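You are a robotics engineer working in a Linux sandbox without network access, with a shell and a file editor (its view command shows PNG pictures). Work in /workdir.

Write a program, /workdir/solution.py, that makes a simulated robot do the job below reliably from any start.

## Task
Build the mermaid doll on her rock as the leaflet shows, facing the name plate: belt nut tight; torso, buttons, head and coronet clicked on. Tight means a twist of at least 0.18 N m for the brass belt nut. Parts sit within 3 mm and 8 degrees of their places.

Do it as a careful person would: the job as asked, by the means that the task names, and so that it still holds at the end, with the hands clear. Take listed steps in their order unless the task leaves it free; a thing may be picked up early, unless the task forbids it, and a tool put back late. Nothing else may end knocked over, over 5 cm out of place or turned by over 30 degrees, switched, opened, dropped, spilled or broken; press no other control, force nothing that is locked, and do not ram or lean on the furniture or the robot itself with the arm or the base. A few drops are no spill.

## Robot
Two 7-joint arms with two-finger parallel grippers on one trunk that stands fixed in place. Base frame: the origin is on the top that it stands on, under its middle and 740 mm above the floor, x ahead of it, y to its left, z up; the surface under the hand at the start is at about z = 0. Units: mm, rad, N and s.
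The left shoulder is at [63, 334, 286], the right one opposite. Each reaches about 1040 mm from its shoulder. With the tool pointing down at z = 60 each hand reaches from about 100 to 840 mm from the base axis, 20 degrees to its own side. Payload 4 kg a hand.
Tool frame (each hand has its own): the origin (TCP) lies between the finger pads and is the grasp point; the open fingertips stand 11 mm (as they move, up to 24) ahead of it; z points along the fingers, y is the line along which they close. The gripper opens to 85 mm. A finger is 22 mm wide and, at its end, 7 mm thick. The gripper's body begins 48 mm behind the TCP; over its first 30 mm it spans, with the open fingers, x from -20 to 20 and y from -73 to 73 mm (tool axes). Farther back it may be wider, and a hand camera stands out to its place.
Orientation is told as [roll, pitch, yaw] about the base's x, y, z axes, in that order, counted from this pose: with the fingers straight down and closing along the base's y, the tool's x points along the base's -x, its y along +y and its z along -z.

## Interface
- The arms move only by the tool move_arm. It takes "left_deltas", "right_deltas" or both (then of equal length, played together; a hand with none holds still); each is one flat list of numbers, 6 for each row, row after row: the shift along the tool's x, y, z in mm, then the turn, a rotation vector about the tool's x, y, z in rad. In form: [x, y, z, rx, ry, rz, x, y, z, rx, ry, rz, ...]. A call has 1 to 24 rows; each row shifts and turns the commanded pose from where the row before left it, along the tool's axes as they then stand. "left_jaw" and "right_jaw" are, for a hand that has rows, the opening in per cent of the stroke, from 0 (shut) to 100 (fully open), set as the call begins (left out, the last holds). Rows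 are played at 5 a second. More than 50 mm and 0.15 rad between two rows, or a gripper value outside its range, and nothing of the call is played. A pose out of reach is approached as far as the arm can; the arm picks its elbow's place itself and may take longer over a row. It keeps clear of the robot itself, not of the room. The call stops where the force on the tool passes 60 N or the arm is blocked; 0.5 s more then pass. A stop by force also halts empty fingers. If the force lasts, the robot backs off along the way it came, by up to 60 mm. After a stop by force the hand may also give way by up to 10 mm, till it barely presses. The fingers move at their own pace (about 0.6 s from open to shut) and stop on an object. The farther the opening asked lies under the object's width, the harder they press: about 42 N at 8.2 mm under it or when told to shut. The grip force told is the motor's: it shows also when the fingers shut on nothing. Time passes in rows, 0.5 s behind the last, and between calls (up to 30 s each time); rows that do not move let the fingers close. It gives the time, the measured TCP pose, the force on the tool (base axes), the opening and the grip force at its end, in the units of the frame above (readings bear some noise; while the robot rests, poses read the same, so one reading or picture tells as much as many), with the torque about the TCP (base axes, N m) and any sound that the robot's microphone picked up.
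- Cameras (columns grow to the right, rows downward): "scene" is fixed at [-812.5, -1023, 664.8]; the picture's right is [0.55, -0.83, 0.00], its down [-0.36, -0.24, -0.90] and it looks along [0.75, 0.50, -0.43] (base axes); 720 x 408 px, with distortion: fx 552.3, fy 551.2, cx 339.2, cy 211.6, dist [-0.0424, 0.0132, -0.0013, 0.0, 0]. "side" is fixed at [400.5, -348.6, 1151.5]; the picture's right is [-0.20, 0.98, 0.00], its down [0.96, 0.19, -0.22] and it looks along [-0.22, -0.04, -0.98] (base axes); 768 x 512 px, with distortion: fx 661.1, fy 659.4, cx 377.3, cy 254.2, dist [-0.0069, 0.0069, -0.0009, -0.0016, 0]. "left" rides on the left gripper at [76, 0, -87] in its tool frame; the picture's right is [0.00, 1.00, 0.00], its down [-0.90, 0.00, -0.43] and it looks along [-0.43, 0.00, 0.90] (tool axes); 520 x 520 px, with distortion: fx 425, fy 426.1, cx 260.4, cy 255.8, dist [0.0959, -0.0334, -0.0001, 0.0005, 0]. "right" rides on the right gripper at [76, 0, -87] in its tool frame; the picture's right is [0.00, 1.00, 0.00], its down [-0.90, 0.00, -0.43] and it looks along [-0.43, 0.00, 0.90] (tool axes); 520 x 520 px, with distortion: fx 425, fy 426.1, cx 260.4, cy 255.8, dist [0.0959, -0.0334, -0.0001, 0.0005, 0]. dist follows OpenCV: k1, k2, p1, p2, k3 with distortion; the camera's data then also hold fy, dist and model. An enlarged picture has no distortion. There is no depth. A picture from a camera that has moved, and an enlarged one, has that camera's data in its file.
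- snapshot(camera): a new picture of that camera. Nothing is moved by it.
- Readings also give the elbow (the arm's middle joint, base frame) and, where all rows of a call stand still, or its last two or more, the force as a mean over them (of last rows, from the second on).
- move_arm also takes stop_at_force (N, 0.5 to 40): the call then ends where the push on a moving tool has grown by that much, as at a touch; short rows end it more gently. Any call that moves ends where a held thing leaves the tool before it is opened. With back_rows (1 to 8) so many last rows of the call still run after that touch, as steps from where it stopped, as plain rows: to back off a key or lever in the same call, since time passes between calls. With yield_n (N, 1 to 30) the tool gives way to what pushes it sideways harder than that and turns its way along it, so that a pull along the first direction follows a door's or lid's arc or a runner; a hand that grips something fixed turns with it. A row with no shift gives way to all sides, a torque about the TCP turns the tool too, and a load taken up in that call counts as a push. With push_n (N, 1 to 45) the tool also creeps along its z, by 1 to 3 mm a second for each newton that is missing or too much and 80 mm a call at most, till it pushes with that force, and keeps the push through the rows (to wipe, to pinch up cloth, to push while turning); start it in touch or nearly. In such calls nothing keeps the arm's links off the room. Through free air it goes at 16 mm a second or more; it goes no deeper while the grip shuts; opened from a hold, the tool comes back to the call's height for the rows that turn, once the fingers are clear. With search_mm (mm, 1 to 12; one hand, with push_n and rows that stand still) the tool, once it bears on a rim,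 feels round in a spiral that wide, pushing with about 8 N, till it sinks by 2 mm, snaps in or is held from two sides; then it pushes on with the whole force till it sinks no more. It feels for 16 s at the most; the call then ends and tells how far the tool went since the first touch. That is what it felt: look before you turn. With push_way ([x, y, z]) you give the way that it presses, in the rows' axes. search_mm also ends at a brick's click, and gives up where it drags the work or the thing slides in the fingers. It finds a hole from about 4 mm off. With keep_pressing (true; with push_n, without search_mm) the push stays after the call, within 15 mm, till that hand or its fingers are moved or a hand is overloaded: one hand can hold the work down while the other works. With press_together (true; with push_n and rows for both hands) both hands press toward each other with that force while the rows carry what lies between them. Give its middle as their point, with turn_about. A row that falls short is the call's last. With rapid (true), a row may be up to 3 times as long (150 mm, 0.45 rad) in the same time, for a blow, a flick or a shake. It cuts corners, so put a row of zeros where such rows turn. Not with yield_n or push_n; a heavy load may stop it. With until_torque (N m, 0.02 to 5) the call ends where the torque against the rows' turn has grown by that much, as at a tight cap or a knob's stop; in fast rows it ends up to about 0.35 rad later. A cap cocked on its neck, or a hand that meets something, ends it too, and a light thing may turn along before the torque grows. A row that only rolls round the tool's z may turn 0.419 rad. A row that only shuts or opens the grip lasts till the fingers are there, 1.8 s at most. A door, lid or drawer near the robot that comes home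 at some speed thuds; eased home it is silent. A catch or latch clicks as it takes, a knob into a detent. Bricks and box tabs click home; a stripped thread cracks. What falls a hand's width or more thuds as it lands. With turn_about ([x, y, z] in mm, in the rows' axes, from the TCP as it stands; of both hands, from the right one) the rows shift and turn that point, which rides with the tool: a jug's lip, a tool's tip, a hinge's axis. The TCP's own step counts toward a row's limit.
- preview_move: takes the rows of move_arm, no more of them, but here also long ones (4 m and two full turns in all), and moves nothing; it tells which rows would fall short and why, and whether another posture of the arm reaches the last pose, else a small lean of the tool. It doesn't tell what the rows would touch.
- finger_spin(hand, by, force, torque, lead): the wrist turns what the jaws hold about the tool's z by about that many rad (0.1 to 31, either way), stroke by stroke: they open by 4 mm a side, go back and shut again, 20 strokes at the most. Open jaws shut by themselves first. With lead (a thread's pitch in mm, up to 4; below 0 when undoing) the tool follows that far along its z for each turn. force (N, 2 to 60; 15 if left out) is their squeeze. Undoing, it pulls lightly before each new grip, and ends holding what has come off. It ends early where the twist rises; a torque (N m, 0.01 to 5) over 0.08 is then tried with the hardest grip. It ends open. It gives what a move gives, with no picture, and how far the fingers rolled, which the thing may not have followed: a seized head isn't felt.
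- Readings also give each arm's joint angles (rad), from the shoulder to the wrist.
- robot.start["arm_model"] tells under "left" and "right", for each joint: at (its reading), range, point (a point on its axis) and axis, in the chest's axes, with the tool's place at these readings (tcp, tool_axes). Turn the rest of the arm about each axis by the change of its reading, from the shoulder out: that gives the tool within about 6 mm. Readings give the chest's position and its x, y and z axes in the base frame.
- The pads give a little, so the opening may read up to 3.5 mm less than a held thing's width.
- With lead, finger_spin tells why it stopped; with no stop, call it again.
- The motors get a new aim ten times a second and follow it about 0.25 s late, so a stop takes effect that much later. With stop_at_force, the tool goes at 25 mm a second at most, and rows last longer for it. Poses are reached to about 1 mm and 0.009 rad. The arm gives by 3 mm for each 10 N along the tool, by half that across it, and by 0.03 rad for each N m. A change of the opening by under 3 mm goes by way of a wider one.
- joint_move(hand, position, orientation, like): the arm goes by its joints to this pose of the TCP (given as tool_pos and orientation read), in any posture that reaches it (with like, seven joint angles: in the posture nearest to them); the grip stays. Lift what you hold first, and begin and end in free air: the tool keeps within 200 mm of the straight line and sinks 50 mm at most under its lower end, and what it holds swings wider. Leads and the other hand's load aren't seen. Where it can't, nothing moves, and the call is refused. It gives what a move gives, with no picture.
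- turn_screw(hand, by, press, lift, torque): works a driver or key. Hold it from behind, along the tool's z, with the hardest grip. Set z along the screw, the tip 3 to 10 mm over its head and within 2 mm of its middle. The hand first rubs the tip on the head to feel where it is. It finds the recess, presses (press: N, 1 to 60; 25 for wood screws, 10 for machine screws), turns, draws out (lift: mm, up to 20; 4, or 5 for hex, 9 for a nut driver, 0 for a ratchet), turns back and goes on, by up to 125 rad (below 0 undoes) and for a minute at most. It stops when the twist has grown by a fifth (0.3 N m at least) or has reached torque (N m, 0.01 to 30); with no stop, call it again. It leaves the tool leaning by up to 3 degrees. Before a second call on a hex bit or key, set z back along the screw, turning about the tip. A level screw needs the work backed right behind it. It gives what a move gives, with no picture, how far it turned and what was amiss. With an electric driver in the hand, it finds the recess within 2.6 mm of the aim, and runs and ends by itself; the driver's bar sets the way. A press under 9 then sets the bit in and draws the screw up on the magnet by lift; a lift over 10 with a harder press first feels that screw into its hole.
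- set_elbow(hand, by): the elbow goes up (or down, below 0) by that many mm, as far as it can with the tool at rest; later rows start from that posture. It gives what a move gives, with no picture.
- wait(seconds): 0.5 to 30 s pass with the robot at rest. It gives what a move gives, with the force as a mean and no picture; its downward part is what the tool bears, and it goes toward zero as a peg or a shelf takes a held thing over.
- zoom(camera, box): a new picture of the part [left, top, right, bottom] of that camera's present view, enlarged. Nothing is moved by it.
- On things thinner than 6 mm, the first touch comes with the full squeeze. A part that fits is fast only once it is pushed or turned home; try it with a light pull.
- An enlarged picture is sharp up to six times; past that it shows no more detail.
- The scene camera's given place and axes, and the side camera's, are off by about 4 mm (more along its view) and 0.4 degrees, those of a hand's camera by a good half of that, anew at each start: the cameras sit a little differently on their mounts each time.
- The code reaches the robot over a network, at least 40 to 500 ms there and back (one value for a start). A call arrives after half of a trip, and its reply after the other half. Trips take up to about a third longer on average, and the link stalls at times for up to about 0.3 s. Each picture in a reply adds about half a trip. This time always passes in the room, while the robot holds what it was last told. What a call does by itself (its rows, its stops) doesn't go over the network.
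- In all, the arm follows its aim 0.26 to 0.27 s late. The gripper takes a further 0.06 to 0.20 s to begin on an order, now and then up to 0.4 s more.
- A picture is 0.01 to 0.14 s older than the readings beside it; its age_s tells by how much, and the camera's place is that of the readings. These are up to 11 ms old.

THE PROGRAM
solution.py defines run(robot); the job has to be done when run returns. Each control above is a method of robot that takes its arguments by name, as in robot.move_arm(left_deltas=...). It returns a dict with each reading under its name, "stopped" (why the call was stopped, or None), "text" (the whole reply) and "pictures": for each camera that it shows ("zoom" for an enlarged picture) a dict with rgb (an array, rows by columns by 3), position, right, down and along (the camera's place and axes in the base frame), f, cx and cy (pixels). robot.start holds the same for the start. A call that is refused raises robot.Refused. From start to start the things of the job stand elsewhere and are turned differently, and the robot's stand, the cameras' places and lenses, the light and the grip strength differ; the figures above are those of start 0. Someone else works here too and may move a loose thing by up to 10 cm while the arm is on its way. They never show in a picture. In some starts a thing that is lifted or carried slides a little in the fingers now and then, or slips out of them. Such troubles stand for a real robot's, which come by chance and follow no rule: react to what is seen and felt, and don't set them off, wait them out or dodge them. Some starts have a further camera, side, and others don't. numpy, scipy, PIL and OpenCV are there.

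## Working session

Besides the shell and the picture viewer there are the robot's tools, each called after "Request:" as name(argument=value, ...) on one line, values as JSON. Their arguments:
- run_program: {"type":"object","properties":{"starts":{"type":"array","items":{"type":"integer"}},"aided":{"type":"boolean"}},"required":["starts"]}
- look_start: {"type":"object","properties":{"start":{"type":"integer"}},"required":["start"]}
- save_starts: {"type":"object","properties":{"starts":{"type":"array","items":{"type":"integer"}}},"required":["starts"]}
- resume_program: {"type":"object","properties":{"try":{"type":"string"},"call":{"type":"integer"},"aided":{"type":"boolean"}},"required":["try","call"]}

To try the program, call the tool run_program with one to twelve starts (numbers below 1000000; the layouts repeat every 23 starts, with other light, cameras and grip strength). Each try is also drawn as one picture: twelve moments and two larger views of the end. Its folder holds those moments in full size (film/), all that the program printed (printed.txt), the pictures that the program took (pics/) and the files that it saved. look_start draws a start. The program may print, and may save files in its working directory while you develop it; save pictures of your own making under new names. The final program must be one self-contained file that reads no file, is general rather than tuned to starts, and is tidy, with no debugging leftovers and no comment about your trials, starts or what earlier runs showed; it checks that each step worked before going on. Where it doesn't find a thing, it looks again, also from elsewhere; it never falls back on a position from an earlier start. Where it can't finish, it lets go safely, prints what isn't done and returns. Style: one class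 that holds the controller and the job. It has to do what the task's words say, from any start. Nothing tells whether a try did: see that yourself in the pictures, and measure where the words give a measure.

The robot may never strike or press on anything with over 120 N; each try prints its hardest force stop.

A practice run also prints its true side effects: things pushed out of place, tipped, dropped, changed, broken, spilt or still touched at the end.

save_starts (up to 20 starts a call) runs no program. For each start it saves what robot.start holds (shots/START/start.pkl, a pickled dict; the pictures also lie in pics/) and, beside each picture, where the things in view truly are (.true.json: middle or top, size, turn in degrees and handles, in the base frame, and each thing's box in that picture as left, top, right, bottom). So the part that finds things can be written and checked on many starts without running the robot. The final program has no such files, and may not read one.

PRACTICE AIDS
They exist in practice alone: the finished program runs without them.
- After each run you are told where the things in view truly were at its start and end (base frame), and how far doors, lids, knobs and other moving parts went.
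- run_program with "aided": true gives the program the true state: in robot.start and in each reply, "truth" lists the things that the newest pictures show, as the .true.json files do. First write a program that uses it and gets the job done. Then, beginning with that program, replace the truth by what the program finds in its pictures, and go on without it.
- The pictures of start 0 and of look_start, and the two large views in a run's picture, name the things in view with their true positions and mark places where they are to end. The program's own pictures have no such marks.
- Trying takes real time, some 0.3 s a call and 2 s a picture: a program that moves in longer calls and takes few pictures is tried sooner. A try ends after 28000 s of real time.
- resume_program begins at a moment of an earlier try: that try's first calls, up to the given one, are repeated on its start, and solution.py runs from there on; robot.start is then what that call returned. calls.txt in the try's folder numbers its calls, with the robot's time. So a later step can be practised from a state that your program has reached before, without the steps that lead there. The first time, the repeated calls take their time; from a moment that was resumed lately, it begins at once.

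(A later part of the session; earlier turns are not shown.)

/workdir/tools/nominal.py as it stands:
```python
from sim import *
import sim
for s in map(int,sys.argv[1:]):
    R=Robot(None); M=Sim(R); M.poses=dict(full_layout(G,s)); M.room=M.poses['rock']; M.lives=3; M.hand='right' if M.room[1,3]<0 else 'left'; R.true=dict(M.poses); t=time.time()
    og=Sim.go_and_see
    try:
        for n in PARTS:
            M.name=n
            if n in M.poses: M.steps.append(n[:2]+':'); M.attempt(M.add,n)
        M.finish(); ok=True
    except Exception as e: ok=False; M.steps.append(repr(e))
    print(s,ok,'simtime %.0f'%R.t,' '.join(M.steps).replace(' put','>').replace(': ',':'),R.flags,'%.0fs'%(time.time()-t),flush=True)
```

```bash
cd /workdir/tools; (timeout 560 python3 nominal.py 0 2 8 20 22 1 3 4 5 6 7 > /tmp/nomA.txt 2>&1 &) ; (timeout 560 python3 nominal.py 9 10 11 12 13 14 15 16 17 18 19 21 > /tmp/nomB.txt 2>&1 &); cd ..; sed -n 420,860p mer.py
```

```text
    def chroma(rgb):
        """Two shade-free colour coordinates; the table is at their origin."""
        red, green, blue = np.moveaxis(rgb, -1, 0)
        return np.stack([red - green, (red + green - 2 * blue) / 3 ** 0.5], -1) / (rgb.sum(-1) + 0.06)[..., None]

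    @staticmethod
    def mismatch(chroma, colour):
        """How far colours lie from a named one, in units of its spread."""
        hue, strength, across, along = COLOURS[colour]
        cos, sin = np.cos(np.radians(hue)), np.sin(np.radians(hue))
        return np.hypot((chroma[..., 0] * cos + chroma[..., 1] * sin - strength) / along,
                        (chroma[..., 1] * cos - chroma[..., 0] * sin) / across)

    def edges(self, view, line, reach):
        """Edges across an outline within a reach (mm): their offsets (pixels) and weights."""
        reach = max(reach, *(2.5 * ROUGHNESS.get(colour, 0) for colour in set(line["colours"])))
        pitch = max(0.5, reach * line["scale"] / 18)
        blur = round(max(0.7, min(0.6 * pitch, 3.0)) * 2) / 2
        if blur not in view["blurred"]:
            view["blurred"][blur] = cv2.GaussianBlur(view["rgb"], (0, 0), blur)
        side = int(np.ceil(max(2.5, 0.3 * line["scale"]) / pitch))
        offsets = np.arange(-18 - side, 19 + side) * pitch
        grid = (line["pixels"][:, None] + line["normals"][:, None] * offsets[:, None]).astype(np.float32)
        rgb = cv2.remap(view["blurred"][blur], grid[..., 0], grid[..., 1], cv2.INTER_LINEAR,
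                        borderMode=cv2.BORDER_REPLICATE)
        slope = np.linalg.norm(np.gradient(rgb, axis=1), axis=-1)
        left, middle, right = (slope[:, side + k:side + k + 37] for k in (-1, 0, 1))
        where = offsets[side:-side] + pitch * np.clip(
            0.5 * (right - left) / np.maximum(2 * middle - left - right, 1e-9), -0.5, 0.5)
        inner, outer = rgb[:, :37], rgb[:, 2 * side:]
        contrast = np.linalg.norm(inner - outer, axis=-1) / (np.linalg.norm(inner + outer, axis=-1) / 2 + 0.15)
        weight = ((middle >= left) & (middle > right)) * contrast ** 2 / (contrast ** 2 + 0.1 ** 2)
        chroma, lighter = self.chroma(rgb), np.log((inner.sum(-1) + 0.1) / (outer.sum(-1) + 0.1))
        for colour in set(line["colours"]):
            rows = line["colours"] == colour
            off = self.mismatch(chroma[rows], colour)
            cue = 2 * (off[:, 2 * side:] - off[:, :37])
            cue += 30 * np.maximum((colour in LIGHTER) * lighter[rows], (colour in DARKER) * -lighter[rows])
            gain = 1 / (1 + np.exp(np.clip(2.5 - cue, -20, 20)))
            weight[rows] *= (0.15 + 0.85 * gain) / (1 + (off[:, :37] / 3) ** 4)
        return where, weight

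    def fit(self, views, pieces, pose, spread, reach=3.0, others=(), axes=None, camera=(0,) * 6):
        """Move a shape until its outline lies on the edges in the views.

        spread is how far (mm, degrees) it may shift and turn along the axes, which are its own unless given;
        camera is the same for the camera on its mount. The score is the share of the outline that found an edge."""
        axes = pose if axes is None else axes
        body = np.linalg.inv(axes) @ pose
        spread = np.maximum(np.r_[spread, camera] * np.tile(np.repeat([1, np.pi / 180], 3), 2), 1e-6)
        prior, state, score = np.diag(spread ** -2.0), np.zeros(12), 0.0
        for span in (reach, reach / 2, reach / 4 + 0.3, 0.8, 0.8)[0 if reach > 1.6 else 1:]:
            here, mount = axes @ self.twist(state[:6]), self.twist(state[6:])
            rows, offsets, weights, noise = [], [], [], []
            for view in views:
                view = dict(view, pose=view["pose"] @ mount, inverse=np.linalg.inv(view["pose"] @ mount))
                line = self.outline(view, pieces, here @ body, others)
                if len(line["points"]) < 4:
                    continue
                where, weight = self.edges(view, line, span)
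                local = self.carry(body, line["points"])
                seen = self.carry(view["inverse"] @ here, local)
                drift = np.c_[line["normals"], -(line["normals"] * seen[:, :2]).sum(1) / seen[:, 2]]
                drift *= view["f"] / seen[:, 2:] / line["scale"]
                pull = drift @ (view["inverse"] @ here)[:3, :3]
                rows.append(np.c_[drift @ (view["inverse"] @ axes)[:3, :3], np.cross(local, pull),
                                  -drift, np.cross(drift, seen)])
                offsets.append(where / line["scale"])
                weights.append(weight)
                noise.append(np.hypot([ROUGHNESS.get(colour, 0.2) for colour in line["colours"]], 0.5 / line["scale"]))
            if not rows:
                return Match(pose, 0.0, np.eye(4))
            rows, offsets, weights, noise = (np.concatenate(a) for a in (rows, offsets, weights, noise))
            step = np.zeros(12)
            for width in np.array([0.6, 0.5, 0.4, 0.3, 0.25, 0.2]) * span:
                sigma = np.maximum(width, noise)
                belief = weights * np.exp(-0.5 * ((offsets - (rows @ step)[:, None]) / sigma[:, None]) ** 2)
                total = belief.sum(1)
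                trust = total / (total + 0.25) / sigma ** 2 / 6
                aim = (belief * offsets).sum(1) / (total + 1e-9)
                step = np.linalg.solve((rows.T * trust) @ rows + prior, rows.T @ (trust * aim) - prior @ state)
            state += step
            miss = (offsets - (rows @ step)[:, None]) / (1.5 * noise[:, None])
            score = float((weights * np.exp(-0.5 * miss ** 2)).max(1).sum() / (len(rows) + 5))
        return Match(axes @ self.twist(state[:6]) @ body, score, self.twist(state[6:]))

    def matches(self, view, pieces, guesses, span, count=1, others=(), apart=0):
        """Slide a shape's outline, drawn at each guess, up to span mm over a picture.

        Returns the best poses and scores; with apart (mm), only the best one at each place."""
        colour = next(piece["colour"] for piece in pieces if piece["colour"] in COLOURS)
        corners = np.vstack([piece["points"] for piece in pieces])
        middle = (corners.min(0) + corners.max(0)) / 2
        scale = view["f"] / max(self.carry(view["inverse"] @ guesses[0], middle)[2], 30)
        shrink = min(1.0, 44 / (scale * np.ptp(corners, axis=0).max()))
        small = cv2.GaussianBlur(cv2.resize(view["rgb"], None, fx=shrink, fy=shrink, interpolation=cv2.INTER_AREA),
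                                 (0, 0), 0.8)
        down, right = np.gradient(np.log(small + 0.12), axis=(0, 1))
        total = (right ** 2 + down ** 2).sum(-1) + 0.04 ** 2
        maps = [(right ** 2 - down ** 2).sum(-1) / total, 2 * (right * down).sum(-1) / total,
                1 / (1 + (self.mismatch(self.chroma(small), colour) / 2.5) ** 4)]
        found = []
        for guess in guesses:
            line = self.outline(view, pieces, guess, others)
            own = (line["colours"] == colour) | (colour in ("silver", "chrome"))
            if own.sum() < 8:
                continue
            anchor = self.carry(guess, line["points"][own].mean(0))
            centre = (self.project(view, anchor) + 0.5) * shrink - 0.5
            rim, (nx, ny) = (line["pixels"][own] + 0.5) * shrink - 0.5 - centre, line["normals"][own].T
            half = int(np.abs(rim).max()) + 4
            sums = []
            for picture, weight, inset in zip(maps, (nx ** 2 - ny ** 2, 2 * nx * ny, 1.0), (0, 0, 1.5)):
                kernel = np.zeros((2 * half + 1, 2 * half + 1), np.float32)
                u, v = np.round(rim - inset * np.c_[nx, ny] + half).astype(int).T
                np.add.at(kernel, (v, u), weight / len(rim))
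                sums.append(cv2.filter2D(picture.astype(np.float32), -1, kernel, borderType=cv2.BORDER_CONSTANT))
            score = (sums[0] + sums[1]) * sums[2]
            v, u = np.nonzero((score == cv2.dilate(score, np.ones((7, 7)))) & (score > 0.08))
            near = np.flatnonzero(np.hypot(u - centre[0], v - centre[1]) < span * scale * shrink + 1)
            for k in near[np.argsort(-score[v[near], u[near]])[:count]]:
                place = self.on_level(view, (np.array([u[k], v[k]]) + 0.5) / shrink - 0.5, anchor[2])
                found.append(Match(self.shifted(guess, place - anchor), float(score[v[k], u[k]]), None))
        best, marks = [], middle[None] if apart else corners[::7]
        for match in sorted(found, key=lambda match: -match.score):
            if len(best) < count and all(np.linalg.norm(self.carry(match.pose - other.pose, marks), axis=1).mean()
                                         > max(apart, 4 / (scale * shrink)) for other in best):
                best.append(match)
        return best

    # ------------------------------------------------------------------ pictures

    def table_colour(self, rgb):
        """The commonest colour of a picture that shows mostly table."""
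        pixels = cv2.resize(rgb, None, fx=0.25, fy=0.25, interpolation=cv2.INTER_AREA).reshape(-1, 3).astype(float)
        pixels = pixels[pixels.sum(1) > 0.6 * np.percentile(pixels.sum(1), 70)]
        chroma = self.chroma(pixels)
        middle = np.median(chroma, axis=0)
        for radius in (0.04, 0.025, 0.015, 0.015):
            distance = np.linalg.norm(chroma - middle, axis=1)
            near = distance <= max(radius, np.percentile(distance, 10))
            middle = chroma[near].mean(0)
        return np.median(pixels[near], axis=0)

    def make_view(self, hand, picture):
        """A hand's picture without distortion and with the table's colour as grey, its camera and the fingers in it."""
        rgb, centre = picture["rgb"], np.array([picture["cx"], picture["cy"]])
        if "dist" in picture:
            given = np.array([[picture["f"], 0, centre[0]], [0, picture["fy"], centre[1]], [0, 0, 1]])
            plain = np.array([[picture["f"], 0, centre[0]], [0, picture["f"], centre[1]], [0, 0, 1]])
            grid = cv2.initUndistortRectifyMap(given, np.array(picture["dist"], float), None, plain,
                                               rgb.shape[1::-1], cv2.CV_32FC1)
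            rgb = cv2.remap(rgb, *grid, cv2.INTER_CUBIC, borderMode=cv2.BORDER_REPLICATE)
        if hand not in self.white:
            self.white[hand] = self.table_colour(rgb)
        axes = Rotation.from_matrix(np.c_[picture["right"], picture["down"], picture["along"]])
        pose = self.twist(np.r_[picture["position"], axes.as_rotvec()])
        tool = pose @ np.linalg.inv(CAMERA)
        fingers = self.shape([("hand", "box", *box * [1, 1, side, side, 1, 1])
                              for box in self.hand_boxes(self.opening(hand))[:4] for side in (1, -1)])
        pose = pose @ self.mount[hand]
        return dict(rgb=(rgb / self.white[hand]).astype(np.float32), f=picture["f"], centre=centre, pose=pose,
                    inverse=np.linalg.inv(pose), tool=tool, side=hand, hand=[(fingers, tool)], blurred={})

    def snapshot(self, hand):
        return self.make_view(hand, self.call("snapshot", camera=hand)["pictures"][hand])

    def close_up(self, hand, points, margin):
        """An enlarged picture of these points with a margin (mm) round them."""
        lens = self.robot.start["pictures"][hand]
        seen = self.carry(np.linalg.inv(self.tool(hand) @ CAMERA @ self.mount[hand]), points)
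        depth = np.maximum(seen[:, 2:], 60)
        flat = seen[:, :2] / depth
        flat *= 1 + lens["dist"][0] * np.minimum((flat ** 2).sum(1, keepdims=True), 0.5)
        pixels, rim = flat * lens["f"] + [lens["cx"], lens["cy"]], margin * lens["f"] / depth
        low, high = np.clip([(pixels - rim).min(0), (pixels + rim).max(0)], 0, PICTURE)
        half = np.clip((high - low).max() / 2, PICTURE / 12, PICTURE / 2 - 1)
        middle = np.clip((low + high) / 2, half + 0.5, PICTURE - half - 0.5)
        box = np.r_[middle - half, middle + half].tolist()
        return self.make_view(hand, self.call("zoom", camera=hand, box=box)["pictures"]["zoom"])

    def viewpoints(self, hand, point, distance, tilts):
        """Free poses of a hand that show a point from this distance: what each costs, its tilt and the pose."""
        points, found = self.obstacles(), []
        for tilt, heading in itertools.product(tilts, range(0, 360, 20)):
            pose = self.frame(yaw=heading, pitch=-tilt) @ POINTING_DOWN
            pose = self.shifted(pose, point - self.carry(pose @ CAMERA, [0, -0.08 * distance, distance]))
            if self.gap(hand, pose, STROKE, points, 1) > 20 and not self.failures(hand, pose):
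                found.append((self.strain(hand, pose), tilt, pose))
        return found

    def is_hidden(self, point, eye, without):
        """Whether a known thing lies between an eye and a point."""
        way, points = (eye - point) / np.linalg.norm(eye - point), self.obstacles(without) - point
        along = points @ way
        return ((along > 20) & (np.linalg.norm(points - along[:, None] * way, axis=1) < 12)).any()

    def go_and_see(self, first, point, distance, tilts, name=None):
        """Bring this hand, or else the other, to the handiest pose that shows a point, past all but a named part."""
        for hand in [first] if self.load[first] else sorted(HANDS, key=lambda hand: hand != first):
            now, found = np.linalg.inv(self.aim[hand]), []
            for k, (cost, tilt, pose) in enumerate(self.viewpoints(hand, point, distance, tilts)):
                cost += 0.2 * abs(tilt - tilts[0]) + 3 * np.linalg.norm(self.untwist(now @ pose)[3:])
                found.append((cost + 15 * bool(name and self.is_hidden(point, (pose @ CAMERA)[:3, 3], name)), k, pose))
            if found:
                self.use(hand)
                self.travel(hand, min(found)[2], None if self.load[hand] else STROKE)
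                return hand
        raise Setback("there is no view of that place")

    def company(self, view, *without):
        """The shapes and poses of the known things in a view."""
        poses, load, found = dict(self.poses), self.load[view["side"]], []
        if load:
            poses[load.name] = view["tool"] @ load.pose
        for name, pose in poses.items():
            pixels = self.project(view, self.carry(pose, self.clouds[name]))
            if name not in without and (pixels.max(0) > -20).all() and (pixels.min(0) < PICTURE + 20).all():
                found.append((self.shapes[name], pose))
        return found

    def middle(self, name, pose):
        return self.carry(pose, (self.clouds[name].min(0) + self.clouds[name].max(0)) / 2)

    def turned(self, pose, turn):
        """A pose turned about the vertical through its origin."""
        return self.shifted(self.frame(yaw=turn) @ self.shifted(pose, -pose[:3, 3]), pose[:3, 3])

    def flipped(self, name, pose):
        """A part's pose with its ends changed over."""
        return pose @ self.frame(z=self.clouds[name][:, 2].max(), roll=180)

    def upright(self, pose):
        return self.frame(*pose[:3, 3], self.yaw_of(pose))

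    def is_tipped(self, pose):
        return self.lean_of(pose) > TIPPED

    @staticmethod
    def best(matches):
        return max(matches, key=lambda match: match.score)
    # ------------------------------------------------------------------ the arm's reach and the room it needs

    def posture(self, hand, pose, spare=0):
        """Joint angles (radians) with the elbow up, or None where the pose is out of reach; spare keeps a reserve."""
        reach = pose[:3, 3] - WRIST * pose[:3, 2] - SHOULDER[hand]
        length, out = np.linalg.norm(reach), np.hypot(*reach[:2])
        if not 248 + 16 * spare < length < 728 - 12 * spare or out < 105 + 15 * spare:
            return None
        bend = np.arccos((length ** 2 - UPPER_ARM ** 2 - FOREARM ** 2) / (2 * UPPER_ARM * FOREARM))
        swing = np.arctan2(reach[1], reach[0])
        lift = np.arctan2(out, reach[2]) - np.arctan2(FOREARM * np.sin(bend), UPPER_ARM + FOREARM * np.cos(bend))
        if -swing * np.sign(SHOULDER[hand][1]) > (1.7 if lift < 1 else 1.42):  # the trunk is in the way
            return None
        rest = self.frame(yaw=np.degrees(swing), pitch=np.degrees(lift + bend))[:3, :3].T @ pose[:3, :3] * [-1, -1, 1]
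        if abs(rest[1, 2]) < 0.03:
            wrist = 0.0, np.arctan2(rest[0, 2], rest[2, 2]), np.arctan2(-rest[1, 0], rest[1, 1])
        else:
            wrist = -np.arctan2(rest[1, 2], rest[0, 2]), np.arccos(rest[2, 2]), -np.arctan2(rest[2, 1], -rest[2, 0])
        if (np.abs([swing, *wrist]) > np.array([2.7, 2.1, 2.03, 3.0]) - 0.08 * spare).any():
            return None
        angles = np.array([swing, lift, 0, bend, *wrist])
        return angles * ([-1, 1, -1, 1, -1, 1, -1] if hand == "left" else 1)

    def chain(self, hand, angles):
        """The elbow's place and the tool's pose at these joint angles."""
        q = np.degrees(angles) * ([-1, 1, -1, 1, -1, 1, -1] if hand == "left" else 1)
        elbow = self.frame(*SHOULDER[hand], q[0], q[1]) @ self.frame(0, 0, UPPER_ARM, -q[2], q[3])
        return elbow[:3, 3], elbow @ self.frame(0, 0, FOREARM, -q[4], q[5]) @ self.frame(0, 0, WRIST, 180 - q[6])

    @staticmethod
    def fingertip(opening):
        """How far the fingertips stand ahead of the TCP."""
        return np.sqrt(57.15 ** 2 - (opening / 2 - 5.5) ** 2) - 32.55

    def hand_boxes(self, opening):
        """The +y half of the hand as boxes in the tool's frame: pad, finger, links, palm, plug, camera."""
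        tip, half = self.fingertip(opening), opening / 2
        return np.array([
            [-11, 11, half, half + 7, tip - 38, tip], [-9, 9, half + 7, half + 14, tip - 38, tip - 5],
            [-19, 19, half + 1, half + 33, tip - 56, tip - 37], [-20, 20, 0.6 * half + 2, half + 40, -60, tip - 56],
            [-20, 20, 0, 30, -95, -48], [-20, 20, 0, 73, -95, -60], [-56, -37, 0, 18, -120, -81],
            [63, 96, 0, 14, -117, -81], [36, 70, 0, 5, -126, -100], [30, 78, 0, 45, -160, -135]])

    def hand_gap(self, pose, opening, points):
        """The least distance of points from the hand and the wrist."""
        local = (points - pose[:3, 3]) @ pose[:3, :3]
        out = np.hypot(local[:, 0], local[:, 1])
        near = (out < 130) & (local[:, 2] < 55)
        local, out = local[near], out[near]
        if not len(local):
            return 30.0
        local[:, 1] = np.abs(local[:, 1])
        boxes = self.hand_boxes(opening)
        beyond = np.maximum(boxes[:, ::2] - local[:, None], local[:, None] - boxes[:, 1::2])
        gap = (np.linalg.norm(np.maximum(beyond, 0), axis=-1) + np.minimum(beyond.max(-1), 0)).min()
        for radius, first, last in ((38, -200, -92), (55, -370, -200)):
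            along = np.maximum(np.maximum(first - local[:, 2], local[:, 2] - last), 0)
            gap = min(gap, np.hypot(np.maximum(out - radius, 0), along).min())
        return min(gap, 30.0)

    def hand_corners(self, pose, opening):
        half = np.vstack([list(itertools.product(*box.reshape(3, 2))) for box in self.hand_boxes(opening)])
        wrist = [(x, y, z) for x in (-45, 45) for y in (-45, 45) for z in (-200, -280, -360)]
        return self.carry(pose, np.vstack([half, half * [1, -1, 1], wrist]))

    def obstacles(self, *without):
        """Points on the known things that aren't in a hand; a lost doll counts where it was last seen."""
        poses = {name: self.missing[name] for name in ("rock", *self.mounted) if name in self.missing}
        poses.update(self.poses)
        return np.vstack([np.zeros((0, 3))]
                         + [self.carry(pose, self.clouds[name]) for name, pose in poses.items() if name not in without])

    def room_gap(self, corners, wary=True):
        """The least distance from the robot's columns, the leaflets, the walls and, if wary, the other kit's side."""
        radius = np.interp(corners[:, 2], [40, 130, 200, 400, 1400], [47, 51, 62, 62, -938])
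        gaps = [np.hypot(*(corners[:, :2] - shoulder[:2]).T) - radius for shoulder in SHOULDER.values()]
        gaps.append(np.hypot(*corners[:, :2].T) - 72 + np.clip(corners[:, 2] - 150, 0, 25))
        if self.room is not None:
            across, back, height = self.carry(np.linalg.inv(self.room), corners).T
            for foot, aside in ((212, np.abs(across) - 225), (160, across + 470)):
                gaps.append(np.maximum.reduce([0.87 * (foot + 0.56 * height - back), height - 275, aside]))
            gaps += [398 - back, across + 1160] + [np.maximum(across + 415, height - 35)] * wary
        return min(gap.min() for gap in gaps)

    def gap(self, hand, pose, opening, points, spare=0):
        """The free room round a hand; there is none where the arm can't hold that pose."""
        angles = self.posture(hand, pose, spare)
        if angles is None:
            return -np.inf
        corners = self.hand_corners(pose, opening)
        lowest = corners[:, 2].min() + 0.5
        if lowest < 0:
            return -np.inf
        wrist = self.carry(pose, [0, 0, -WRIST])
        forearm, high = self.chain(hand, angles)[0] - wrist, points[points[:, 2] > wrist[2] - 80] - wrist
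        off = high - np.clip(high @ forearm / FOREARM ** 2, 0, 1)[:, None] * forearm
        return min(self.room_gap(corners, spare == 1) - 5 * spare,
                   self.hand_gap(pose, opening, points[points[:, 2] > lowest]),
                   np.linalg.norm(off, axis=1).min(initial=np.inf) - 55)

    # ------------------------------------------------------------------ moving

    def call(self, control, **arguments):
        if self.readings["time"] > self.deadline:
            raise Overdue()
        reply = getattr(self.robot, control)(**arguments)
        self.readings.update(reply)
        self.clicked |= any(sound in str(reply.get("heard")) for sound in ("snap", "click"))
        self.slipped |= "left the tool" in (reply.get("stopped") or "")
        return reply

    def tool(self, hand):
        turn = Rotation.from_euler("xyz", self.readings[hand + "_orientation"]).as_rotvec()
        return self.twist(np.r_[self.readings[hand + "_tool_pos"], turn]) @ POINTING_DOWN

    def opening(self, hand):
        return float(np.clip(self.readings[hand + "_opening"], 0, STROKE))

    def has_slipped(self, hand):
        return bool(self.load[hand]) and (self.slipped or self.opening(hand) < self.load[hand].width - 5)

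    def force(self, hand):
        return np.array(self.readings[hand + "_wrist_force"], float)

    def line(self, start, goal, step, turn=0.14):
        """Evenly spaced poses from start to goal, both included."""
        spin = self.untwist(np.linalg.inv(start) @ goal)[3:]
        shift = goal[:3, 3] - start[:3, 3]
        count = max(1, int(np.ceil(max(np.linalg.norm(shift) / step, np.linalg.norm(spin) / turn))))
        return [self.shifted(start @ self.twist(np.r_[0, 0, 0, spin * share]), shift * share)
                for share in np.linspace(0, 1, count + 1)]

    def move(self, hand, *goals, step=45.0, opening=None, rest=0, **options):
        """Go along straight lines through the goals, in rows of one length or one for each goal."""
        poses = [self.aim[hand]]
        for goal, length in zip(goals, np.broadcast_to(step, len(goals))):
            poses += self.line(poses[-1], goal, length)[1:]
        rows = [self.untwist(np.linalg.inv(a) @ b) for a, b in zip(poses, poses[1:])] + [np.zeros(6)] * rest
        if opening is not None:
            options[hand + "_jaw"] = float(np.clip(100 * opening / STROKE, 0, 100))
        while True:
            reply = self.call("move_arm", **{hand + "_deltas": np.ravel(rows[:24]).tolist()}, **options)
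            rows = rows[24:]
            if reply["stopped"] or not rows:
                break
        self.aim[hand] = self.tool(hand) if reply["stopped"] else poses[-1]
        return reply

    def jaws(self, hand, opening):
        self.move(hand, opening=opening, rest=1)

    def rise(self, hand, by, **options):
        return self.move(hand, self.shifted(self.aim[hand], UP * by), **options)

    def is_free(self, hand, poses, opening, points, margin=12.0):
        """Whether the hand and its load keep clear of everything at these poses."""
        for pose in poses:
            if self.gap(hand, pose, opening, points) < margin:
                return False
            if self.load[hand]:
                load = self.carry(pose @ self.load[hand].pose, self.clouds[self.load[hand].name])
                inside = ((points > load.min(0) - margin) & (points < load.max(0) + margin)).all(1)
                if inside.any() or load[:, 2].min() < min(margin, 12):
                    return False
        angles = np.array([self.posture(hand, pose) for pose in poses])
        return len(poses) < 2 or np.abs(np.diff(angles, axis=0)).max() < 1.0

    def is_upright(self, hand):
        """Whether the arm stands near the elbow-up posture that the plans count on."""
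        angles = self.posture(hand, self.tool(hand))
        now = np.array(self.readings[hand + "_joint angles"])
        return angles is not None and np.abs(angles - now).max() < 0.6

    def above(self, hand, pose, height, opening, points):
        """Free ways from a pose up to the travelling height, where the tool leans little; the straightest first."""
        rise, lean = UP * max(height - pose[2, 3], 0), self.lean_of(pose @ POINTING_DOWN)
        axis = np.cross(pose[:3, 2], -UP) / max(np.sin(np.radians(lean)), 1e-6)
        asides = [length * self.frame(yaw=heading)[:3, 0]
                  for length in (0, 70, 150, 260) for heading in range(0, 360 if length else 1, 45)]
        for aside, left in itertools.product(asides, (min(lean, 35), 0)[:1 + (lean > 10)]):
            top = self.shifted(pose, rise + aside)
            top[:3, :3] = Rotation.from_rotvec(axis * np.radians(lean - left)).as_matrix() @ pose[:3, :3]
            if self.posture(hand, top, 0.6) is None or not self.is_free(hand, [top], opening, points, 8):
                continue
            for first in (0.5, 0.25, 0.8, 0.1, 0) if aside.any() or left < lean else (0,):
                way = [self.shifted(pose, rise * first), top]
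                steps = self.line(pose, way[0], 12)[1:] + self.line(*way, 12, 0.06)[1:]
                if self.is_free(hand, steps, opening, points, 2):
                    yield way[0 if first else 1:]
                    break

    def folded(self, hand, heading):
        """The tool's pose with the arm folded up high and swung round to this heading."""
        return self.frame(*SHOULDER[hand][:2], 430, heading) @ self.frame(270, yaw=180) @ POINTING_DOWN

    def swings(self, hand, first, last, opening):
        """Poses by way of which the joints take a hand from one pose to another, clear of the room, or None."""
        folds = [self.folded(hand, np.degrees(self.posture(hand, pose)[0]) * (-1 if hand == "left" else 1))
                 for pose in (first, last)]
        blind = self.room is None and np.linalg.norm((folds[1] - folds[0])[:3, 3]) > 330
```

```bash
cd /workdir; sed -n 860,1240p mer.py
```

```text
        blind = self.room is None and np.linalg.norm((folds[1] - folds[0])[:3, 3]) > 330
        for between in ([], folds[:1], folds[1:], folds)[int(blind):]:
            ends, way = [self.posture(hand, pose) for pose in (first, *between, last)], []
            for start, end in zip(ends, ends[1:]):
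                poses = np.array([self.chain(hand, angles)[1] for angles in np.linspace(start, end, 13)])
                if any(self.room_gap(self.hand_corners(pose, opening)) < 6 for pose in poses[1:]):
                    break
                bulge = np.linalg.norm((poses - np.linspace(poses[0], poses[-1], 13))[:, :3, 3], axis=1).max()
                way += [poses[-1]] if bulge < 180 else [poses[6], poses[-1]]
            else:
                return way[:-1] + [last]
        return None

    def route(self, hand, goal, opening, points):
        """The way up from where the hand is, the swings of the arm that follow, and the way down to a goal."""
        start, load = self.aim[hand], self.load[hand]
        hang = max(self.carry(load.pose, self.clouds[load.name])[:, 2].max() + 10, 30) if load else 30
        height = max(points[:, 2].max(initial=0) + hang + 65, 380 if self.room is None else 290)
        for level in (height, height + 70):
            rises = list(itertools.islice(self.above(hand, start, level, self.opening(hand), points), 3))
            for fall in itertools.islice(self.above(hand, goal, level, opening, points), 6):
                if not rises:
                    return [self.shifted(start, UP * max(level - start[2, 3], 0))], fall[-1:], fall[::-1]
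                for rise in rises:
                    swings = self.swings(hand, rise[-1], fall[-1], opening)
                    if swings:
                        return rise, swings, fall[::-1]
        self.failed.append((hand, goal))
        raise Setback("there is no free way for the %s hand" % hand)

    def straight_way(self, hand, goal, opening, points):
        """Goals that lead straight to a pose or over what lies between, if that keeps the arm in its posture."""
        start, last, wide = self.aim[hand], self.posture(hand, goal), max(opening, self.opening(hand))
        if not self.is_upright(hand) or last is None:
            return None
        change = np.abs(last - self.readings[hand + "_joint angles"])
        if change[0] > 0.9 or np.linalg.norm(self.untwist(np.linalg.inv(start) @ goal)[3:]) > 1.9:
            return None
        openings = [wide] if self.load[hand] else [wide, wide / 2, 0]
        if all(self.is_free(hand, self.line(start, goal, 15)[1:], each, points, 15) for each in openings):
            return [goal]
        for height in max(start[2, 3], goal[2, 3]) + np.arange(0, 200, 45):
            first, second = (self.shifted(end, UP * (height - end[2, 3])) for end in (start, goal))
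            if (all(self.is_free(hand, self.line(first, second, 20), each, points, 25) for each in openings)
                    and self.is_free(hand, self.line(start, first, 12)[1:], self.opening(hand), points, 2)
                    and self.is_free(hand, self.line(second, goal, 12), opening, points, 2)):
                return [first, second, goal]
        return None

    def swing(self, hand, goal):
        """Go by the joints to a pose, or else to one above it; returns whether the robot found a way."""
        for pose in (self.shifted(goal, UP * height) for height in (0, 80, 160)):
            angles = self.posture(hand, pose)
            if angles is None:
                continue
            orientation = Rotation.from_matrix((pose @ POINTING_DOWN)[:3, :3]).as_euler("xyz")
            try:
                self.check(self.call("joint_move", hand=hand, position=pose[:3, 3].tolist(),
                                     orientation=orientation.tolist(), like=angles.tolist()))
            except self.robot.Refused:
                continue
            self.aim[hand] = pose
            return True
        return False

    def travel(self, hand, goal, opening=None):
        """Take a hand through free air: along straight lines if it can, else by its joints, high over everything."""
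        points, last = self.obstacles(), self.opening(hand) if opening is None else opening
        way, changes = self.straight_way(hand, goal, last, points), abs(last - self.opening(hand)) > 3
        if way is None:
            rise, swings, fall = self.route(hand, goal, last, points)
            if np.linalg.norm(rise[-1] - self.aim[hand]) > 0.1:
                self.check(self.move(hand, *rise))
            if changes:
                self.jaws(hand, opening)
            if not [self.swing(hand, pose) for pose in swings][-1]:
                self.failed.append((hand, goal))
                raise Setback("the %s arm finds no way there" % hand)
            way = fall + [goal]
        elif len(way) > 1 and changes:
            self.check(self.move(hand, way.pop(0)))
            self.jaws(hand, opening)
        self.arrive(hand, goal, self.move(hand, *way, opening=opening, rest=2))

    def check(self, reply):
        if reply["stopped"]:
            raise Setback("a move was stopped: %s" % reply["stopped"])

    def arrive(self, hand, goal, reply):
        """Make sure that a hand has got to its goal."""
        self.check(reply)
        for _ in range(2):
            miss = self.untwist(np.linalg.inv(self.tool(hand)) @ goal)
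            if np.linalg.norm(miss[:3]) < 6 and np.linalg.norm(miss[3:]) < 0.04:
                return
            self.aim[hand] = self.tool(hand)
            self.check(self.move(hand, goal, step=5, stop_at_force=10, rest=2))
        self.aim[hand] = self.tool(hand)
        self.failed.append((hand, goal))
        raise Setback("the %s hand fell short" % hand)

    def park(self, hand):
        """Fold an arm away on its own side."""
        goal = self.folded(hand, 105 if hand == "left" else -105)
        if np.linalg.norm(self.tool(hand)[:3, 3] - goal[:3, 3]) > 30:
            self.travel(hand, goal, None if self.load[hand] else STROKE)

    def use(self, hand):
        self.park("right" if hand == "left" else "left")
        self.hand = hand

    # ------------------------------------------------------------------ choosing a grip

    def pinch(self, point, heading, tilt, width):
        """The tool's pose for a grip at a point, whose z is its height over what the part lies on."""
        (x, y, z), sin, cos = point, np.sin(np.radians(abs(tilt))), np.cos(np.radians(tilt))
        floor = min(0.5 * z - 1.5, 1.2) if z > 0 else -np.inf
        corner = z - 11 * sin - 8 * cos
        if abs(z) > 4:
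            cross = min(8 * sin / cos + max(floor - corner, 0) * sin, 5.5 + 0.3 * max(abs(tilt) - 34, 0), 10)
        else:
            cross = min(abs(tilt), 5.5 + abs(tilt) / 8, 9.5)
        tip = self.frame(x, y, max(corner, floor) + (11 - cross) * sin, heading, -tilt) @ POINTING_DOWN
        return tip @ self.frame(-np.sign(tilt) * cross, 0, -self.fingertip(width))

    def grips(self, name, pose, tilt, every):
        """Poses of the tool at this tilt in the frame of a part that lies at this pose, each with the part's width."""
        part, cloud, tipped = PARTS[name], self.clouds[name], self.is_tipped(pose)
        lie = self.shifted(pose, -UP * self.carry(pose, cloud)[:, 2].min()) if tipped else np.eye(4)
        leeway = list(itertools.product((0, 3), (0, 4, -4, 7, -7))) if tipped else [(0, 0)]
        for place, width, closings, most in part.grips[:None if every else 1]:
            for spin, closing in itertools.product(self.spins(name) if part.period else [np.eye(4)], closings):
                x, y, z = (lie @ spin @ self.frame(yaw=closing))[:3, 1]
                if abs(z) > 0.2 or abs(tilt) > most:
                    continue
                point, heading = self.carry(lie @ spin, place), np.degrees(np.arctan2(-x, y))
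                for wider, aside in leeway:
                    tool = self.pinch(point + np.array([y, -x, 0]) * aside, heading, tilt, width + wider)
                    grip = np.linalg.inv(lie) @ tool
                    across, _, along = self.carry(np.linalg.inv(tool), point)
                    if aside and (abs(across) > 9 or along > self.fingertip(width) - 2.5):
                        continue
                    if self.hand_gap(grip, width + wider, cloud) > -0.75:
                        yield grip, width + wider
                        break

    def seat(self, name):
        """Where a part is to end."""
        part = PARTS[name]
        place = self.carry(self.poses[part.host], part.place)
        return self.frame(*place, self.yaw_of(self.poses["torso" if name.endswith("arm") else "rock"]))

    def strain(self, hand, pose):
        """A cost for coming near the ends of the joints' ranges."""
        angles = np.abs(self.posture(hand, pose))
        return 25 * np.maximum([angles[6] - 2.4, angles[5] - 1.8, 0.3 - angles[5], angles[3] - 2.25, 0.7 - angles[3],
                                angles[4] - 1.1, angles[0] - 1.7], 0).sum()

    def failures(self, hand, pose):
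        """How often a hand has failed to get to about this pose."""
        return sum(other == hand and np.linalg.norm(failed[:2, 3] - pose[:2, 3]) < 25
                   and np.linalg.norm(failed[:3, :3] - pose[:3, :3]) < 0.5 for other, failed in self.failed)

    def awkwardness(self, hand, pose, opening, rise, points, spare=1):
        """What it costs to come straight down to a pose from so far above it."""
        least, slant = np.inf, np.hypot(*pose[:2, 2])
        for height in np.linspace(0, rise, 2 + int(rise * max(slant / 11, 1 / 45))):
            least = min(least, self.gap(hand, self.shifted(pose, UP * height), opening, points, spare))
            if least < (2.3 if spare else -2):
                return np.inf
        return 60 / max(least, 0.3) + self.strain(hand, pose) + 15 * self.failures(hand, pose)

    def fall(self, name, grip, width):
        """How far above its seat a part must be let go for its rod to stay clear of the hand."""
        peg = PARTS[name].peg
        for height in range(30, int(peg) + 4, 3):
            if self.hand_gap(grip, width + 8, UP[None] * height) < 7:
                return max(peg + 3 - height, 0)
        return 0

    def around(self, name, pose):
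        """Points on the other things near a part at this pose, without the peg that goes through it."""
        points = self.obstacles(name)
        out = np.linalg.norm(points[:, :2] - pose[:2, 3], axis=1)
        return points[(out > 4) & (out < 330)]

    def spins(self, name):
        """The turns about its own axis that leave a part looking the same."""
        return [self.frame(yaw=turn) for turn in range(0, 360, PARTS[name].period or 15)]

    def ending(self, hand, name, grip, width, goal, points, spare=1):
        """What it costs to bring a part, gripped so, down on its peg."""
        fall, tool, part = self.fall(name, grip, width), goal @ grip, PARTS[name]
        cost = self.awkwardness(hand, self.shifted(tool, UP * fall), width + 8, part.peg - fall + 40, points, spare)
        if cost < np.inf and self.posture(hand, self.shifted(tool, UP * (part.peg + 70)), 0.5) is None:
            cost += 20
        return cost + fall * (0.4 if part.period else 0.02)

    def takes(self, name, pose, hand, tilt, every, spare):
        """The ways for a hand at this tilt to take a part that lies at this pose."""
        points = self.around(name, pose)
        for grip, width in self.grips(name, pose, tilt, every):
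            cost = self.awkwardness(hand, pose @ grip, width + 12, 70, points, spare)
            if cost < np.inf:
                cost += (1.2 if name == "starfish" else 0.35) * abs(tilt) + 3 * (tilt > 0) + 3 * (hand != self.hand)
                yield Choice(cost + 8 * (width != PARTS[name].grips[0].width), hand, grip, width)

    def all_takes(self, name, tilts, spare=1):
        """The ways for either hand to take a part from where it lies, the handiest first."""
        return sorted((choice for tilt, hand in itertools.product(tilts, HANDS)
                       for choice in self.takes(name, self.poses[name], hand, tilt, True, spare)),
                      key=lambda choice: choice.cost)

    def choose(self, name, pose, spare=1):
        """The best way to take a part from this pose and fit it with the same grip, or None."""
        goal, best, tipped, endings = self.seat(name), None, self.is_tipped(pose), {}
        points = self.around(name, goal)
        tilts = STEEP * (name in HANGING) if tipped else [tilt for tilt in TILTS if abs(tilt) <= PARTS[name].tilt]
        for tilt, hand in itertools.product(tilts, HANDS):
            if best and 0.35 * abs(tilt) + 4 > best.cost:
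                continue
            for choice, spin in itertools.product(self.takes(name, pose, hand, tilt, tipped, spare), self.spins(name)):
                grip = spin @ choice.grip
                key = (hand, choice.width, *grip[:3, :3].round(2).ravel() + 0.0)
                if key not in endings:
                    endings[key] = self.ending(hand, name, grip, choice.width, goal, points, spare)
                swing = abs(self.wrap(self.yaw_of(goal @ spin) - self.yaw_of(pose)))
                lean = self.lean_of(grip @ POINTING_DOWN) * tipped
                cost = choice.cost + endings[key] + 0.02 * swing + (lean / 14) ** 2
                if cost < (best.cost if best else np.inf) and lean < 62:
                    best = choice._replace(cost=cost)
        return best

    def clearance(self, name, pose, points):
        """The least level distance of a part at this pose from other things and from the room."""
        own = self.carry(pose, self.clouds[name])
        low = points[(points[:, 2] > own[:, 2].min() + 3) & (points[:, 2] < own[:, 2].max() + 10)]
        gaps = cKDTree(own[:, :2]).query(low[:, :2], distance_upper_bound=60)[0]
        return min(self.room_gap(own), gaps.min(initial=60))

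    def choose_slide(self, name):
        """A grip with which a part can be slid over the table to a handier place, and that place."""
        pose, points = self.poses[name], self.around(name, self.poses[name])
        takes = self.all_takes(name, TILTS)
        least = min(self.clearance(name, pose, points) - 0.5, 6)
        for length in (50, 90, 130, 170):
            found = []
            for heading in np.radians(np.arange(0, 360, 20)):
                way = self.line(pose, self.shifted(pose, length * np.r_[np.cos(heading), np.sin(heading), 0]), 10)
                if all(self.clearance(name, step, points) > least for step in way[1:]):
                    found.append((self.clearance(name, way[-1], points), heading, way))
            for _, _, way in sorted(found, reverse=True)[:6]:
                choice = next((choice for choice in takes if all(
                    self.gap(choice.hand, step @ choice.grip, choice.width + 12, points) > 2 for step in way)), None)
                after = choice and self.choose(name, way[-1])
                if after and after.cost < 36:
                    return choice, way[-1]
        return None, None

    def weight_centre(self, name):
        is_round = name == "head" or not PARTS[name].period
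        return self.clouds[name].mean(0) * (UP if is_round else 1)

    def toppling(self, name):
        """For each of a part's directions, the likely lean at which it comes to rest if let go with that one up."""
        heights = ((self.weight_centre(name) - self.clouds[name]) @ DIRECTIONS.T).max(0)
        near = cKDTree(DIRECTIONS).query(DIRECTIONS, 60 if name in HANGING else 19)[1]
        lower = near[np.arange(len(near)), heights[near[:, :9]].argmin(1)]
        for _ in range(7):
            lower = lower[lower]
        return np.degrees(np.arccos(DIRECTIONS[lower, 2]))[near].mean(1)

    def rightings(self, name, grip, width):
        """Ways to set down a part gripped so, the most upright first: a cost, the tool's tilt and its height."""
        held, tilts = np.linalg.inv(grip), np.arange(-72, 46, 3)
        ups = np.array([-np.sin(np.radians(tilts)), 0 * tilts, -np.cos(np.radians(tilts))])
        leans = np.degrees(np.arccos(np.clip(held[:3, 2] @ ups, -1, 1)))
        ends = self.rest_leans[name][(DIRECTIONS @ grip[:3, :3] @ ups).argmax(0)]
        foot = (self.carry(held, self.clouds[name]) @ ups).min(0)
        drops = np.maximum(foot - (self.hand_corners(np.eye(4), width + 8) @ ups).min(0) + 1, 0)
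        if name == "wig":
            costs = np.maximum(ends - 90, 0) + 1.5 * np.abs(leans - ends)
        else:
            costs = 1.9 * ends + 0.3 * np.abs(leans - ends) if name in HANGING else 0.7 * ends + 0.6 * leans
        costs += (tilts / 14) ** 2 + 1.5 * drops
        return sorted(np.c_[costs, tilts, drops - foot][drops < 11].tolist())

    def retreat(self, hand):
        """How far a hand must draw back from its part for that to be free to fall over."""
        name, held, width = self.load[hand]
        reach = np.linalg.norm(self.carry(held, self.clouds[name]) - UP * self.fingertip(width), axis=1).max()
        return min(reach + 15, 90) if self.lean_of(held @ POINTING_DOWN) > 30 else 0

    def choose_place(self, hand):
        """The tool's pose for setting a held part down on a free spot of the table, as upright as can be."""
        name, held, width = self.load[hand]
        points, now, back = self.obstacles(), self.aim[hand][:3, 3], self.frame(z=-self.retreat(hand))
        spots = self.carry(self.room, list(itertools.product(range(-380, 421, 50), range(-230, 121, 50), [0])))
        spots = [spot for spot in spots[cKDTree(points[:, :2]).query(spots[:, :2])[0] > 65]
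                 if self.room_gap(spot[None]) > 80]
        for _, tilt, height in self.rightings(name, np.linalg.inv(held), width):
            found, tools = [], []
            for spot in spots:
                near = points[np.abs(points - spot)[:, :2].max(1) < 330]
                for turn in range(0, 360, 20):
                    tool = self.frame(*spot[:2], height, turn, -tilt) @ POINTING_DOWN
                    cost = self.awkwardness(hand, tool, width + 8, 44, near) + 0.02 * np.linalg.norm(spot - now)
                    cost += 0.1 * max(170 - spot[0], 0)
                    if cost < np.inf and not self.failures(hand, tool):
                        found.append((cost, len(found), tool))
            for _, _, tool in sorted(found):
                if (len(tools) < 15 and all(np.linalg.norm((tool - other) * [80, 80, 80, 1]) > 90 for other in tools)
                        and self.awkwardness(hand, tool @ back, width + 8, 70, points) < np.inf
                        and any(self.above(hand, self.shifted(tool, UP * 45), 340, width, points))):
                    if self.is_handy(name, tool @ held):
                        return tool
                    tools.append(tool)
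            if tools:
                return tools[0]
        raise Setback("there is no free place for the %s" % name)

    def is_handy(self, name, pose):
        """Whether a part that is let go at this pose would then be easy to fit or, if it stays tipped, to right."""
        lean, rest = self.lean_of(pose), self.rest_leans[name][(DIRECTIONS @ pose[2, :3]).argmax()]
        if PARTS[name].host not in self.poses or name.endswith("arm") and not 45 < lean < 70:
            return True
        if rest > 30 and name not in HANGING:
            return any(self.lean_of(choice.grip @ POINTING_DOWN) < max(lean - 25, 42)
                       for hand, tilt in itertools.product(HANDS, (-42, 41))
                       for choice in self.takes(name, pose, hand, tilt, True, 1))
        choice = self.choose(name, pose if name in HANGING else self.frame(*pose[:2, 3], 0, self.yaw_of(pose)))
        return choice is not None and choice.cost < (70 if name in HANGING else 36)

    def rakes(self, name):
        """Ways to drag a part into the open, the best first: a hand, its pose, the stroke and whether it presses."""
        pose, points = self.poses[name], self.obstacles(name)
        own = self.carry(pose, self.clouds[name])
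        ways = [self.frame(yaw=heading)[:3, 0] for heading in range(0, 360, 20)]
        rooms = np.array([[self.clearance(name, self.shifted(pose, way * length), points)
                           for length in (0, 10, 25, 45, 70)] for way in ways])
        for k in np.argsort(-rooms.sum(1)):
            along = (own - own.mean(0)) @ ways[k]
            if rooms[k].min() < min(rooms[k, 0], 4) - 1:
                continue
            for ahead in (along.min() - 12, 0.4 * along.min(), 0, 0.35 * along.max(), 0.65 * along.max()):
                spot = own.mean(0) + ways[k] * ahead
                under = own[np.linalg.norm((own - spot)[:, :2], axis=1) < 5, 2]
                spot[2], presses = under.max(initial=own[:, 2].min() + 5), len(under) > 0
                ends = [self.frame(*spot + ways[k] * length) for length in (0, 35, 75)]
                if presses or ahead < 0:
                    choice = self.choose_poke(name, (0, 0, 0), 0, ends, -4 if presses else 1, STEEP, 0.2)
                    if choice:
                        yield choice.hand, ends[0] @ choice.grip, ways[k] * 75, presses

    def choose_poke(self, name, place, opening, poses, clear=-np.inf, tilts=TILTS, spare=1):
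        """The handiest way to keep the fingertips at a place in a frame that takes these poses, or None."""
        points, own, best = self.obstacles(name), self.carry(self.poses[name], self.clouds[name]), None
        for tilt, heading, hand in itertools.product(tilts, ANY_WAY, HANDS):
            cost, least = 0.35 * abs(tilt) + 3 * (hand != self.hand), best.cost if best else np.inf
            tip = self.frame(*place, heading, -tilt) @ POINTING_DOWN
            tip = tip @ self.frame(-7 * np.sign(tilt), 0, -self.fingertip(opening))
            if cost + 2 * len(poses) < least and self.hand_gap(poses[0] @ tip, opening, own) > clear:
                for pose in poses:
                    cost += self.awkwardness(hand, pose @ tip, opening, 45, points, spare) if cost < least else 0
                if cost < least:
                    best = Choice(cost, hand, tip, opening)
        return best

    # ------------------------------------------------------------------ finding things

    def turns(self, name, step):
        period = PARTS[name].period if name in PARTS else 180 if name == "boulder" else 360
        return range(0, period or 1, step)

    def rests(self, name):
        """The poses in which a part can lie on a level surface."""
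        centre, period = self.weight_centre(name), 0 if name == "head" else PARTS[name].period
        points = np.vstack([piece["points"] for piece in self.shapes[name] if piece["colour"] not in FACE])
        hull = ConvexHull(points - centre)
        rim, found = hull.points[hull.vertices], [] if name in HANGING else [np.eye(4)]
        rocking = np.array([self.frame(yaw=turn, pitch=5)[:3, 2] for turn in range(0, 360, 45)])
```

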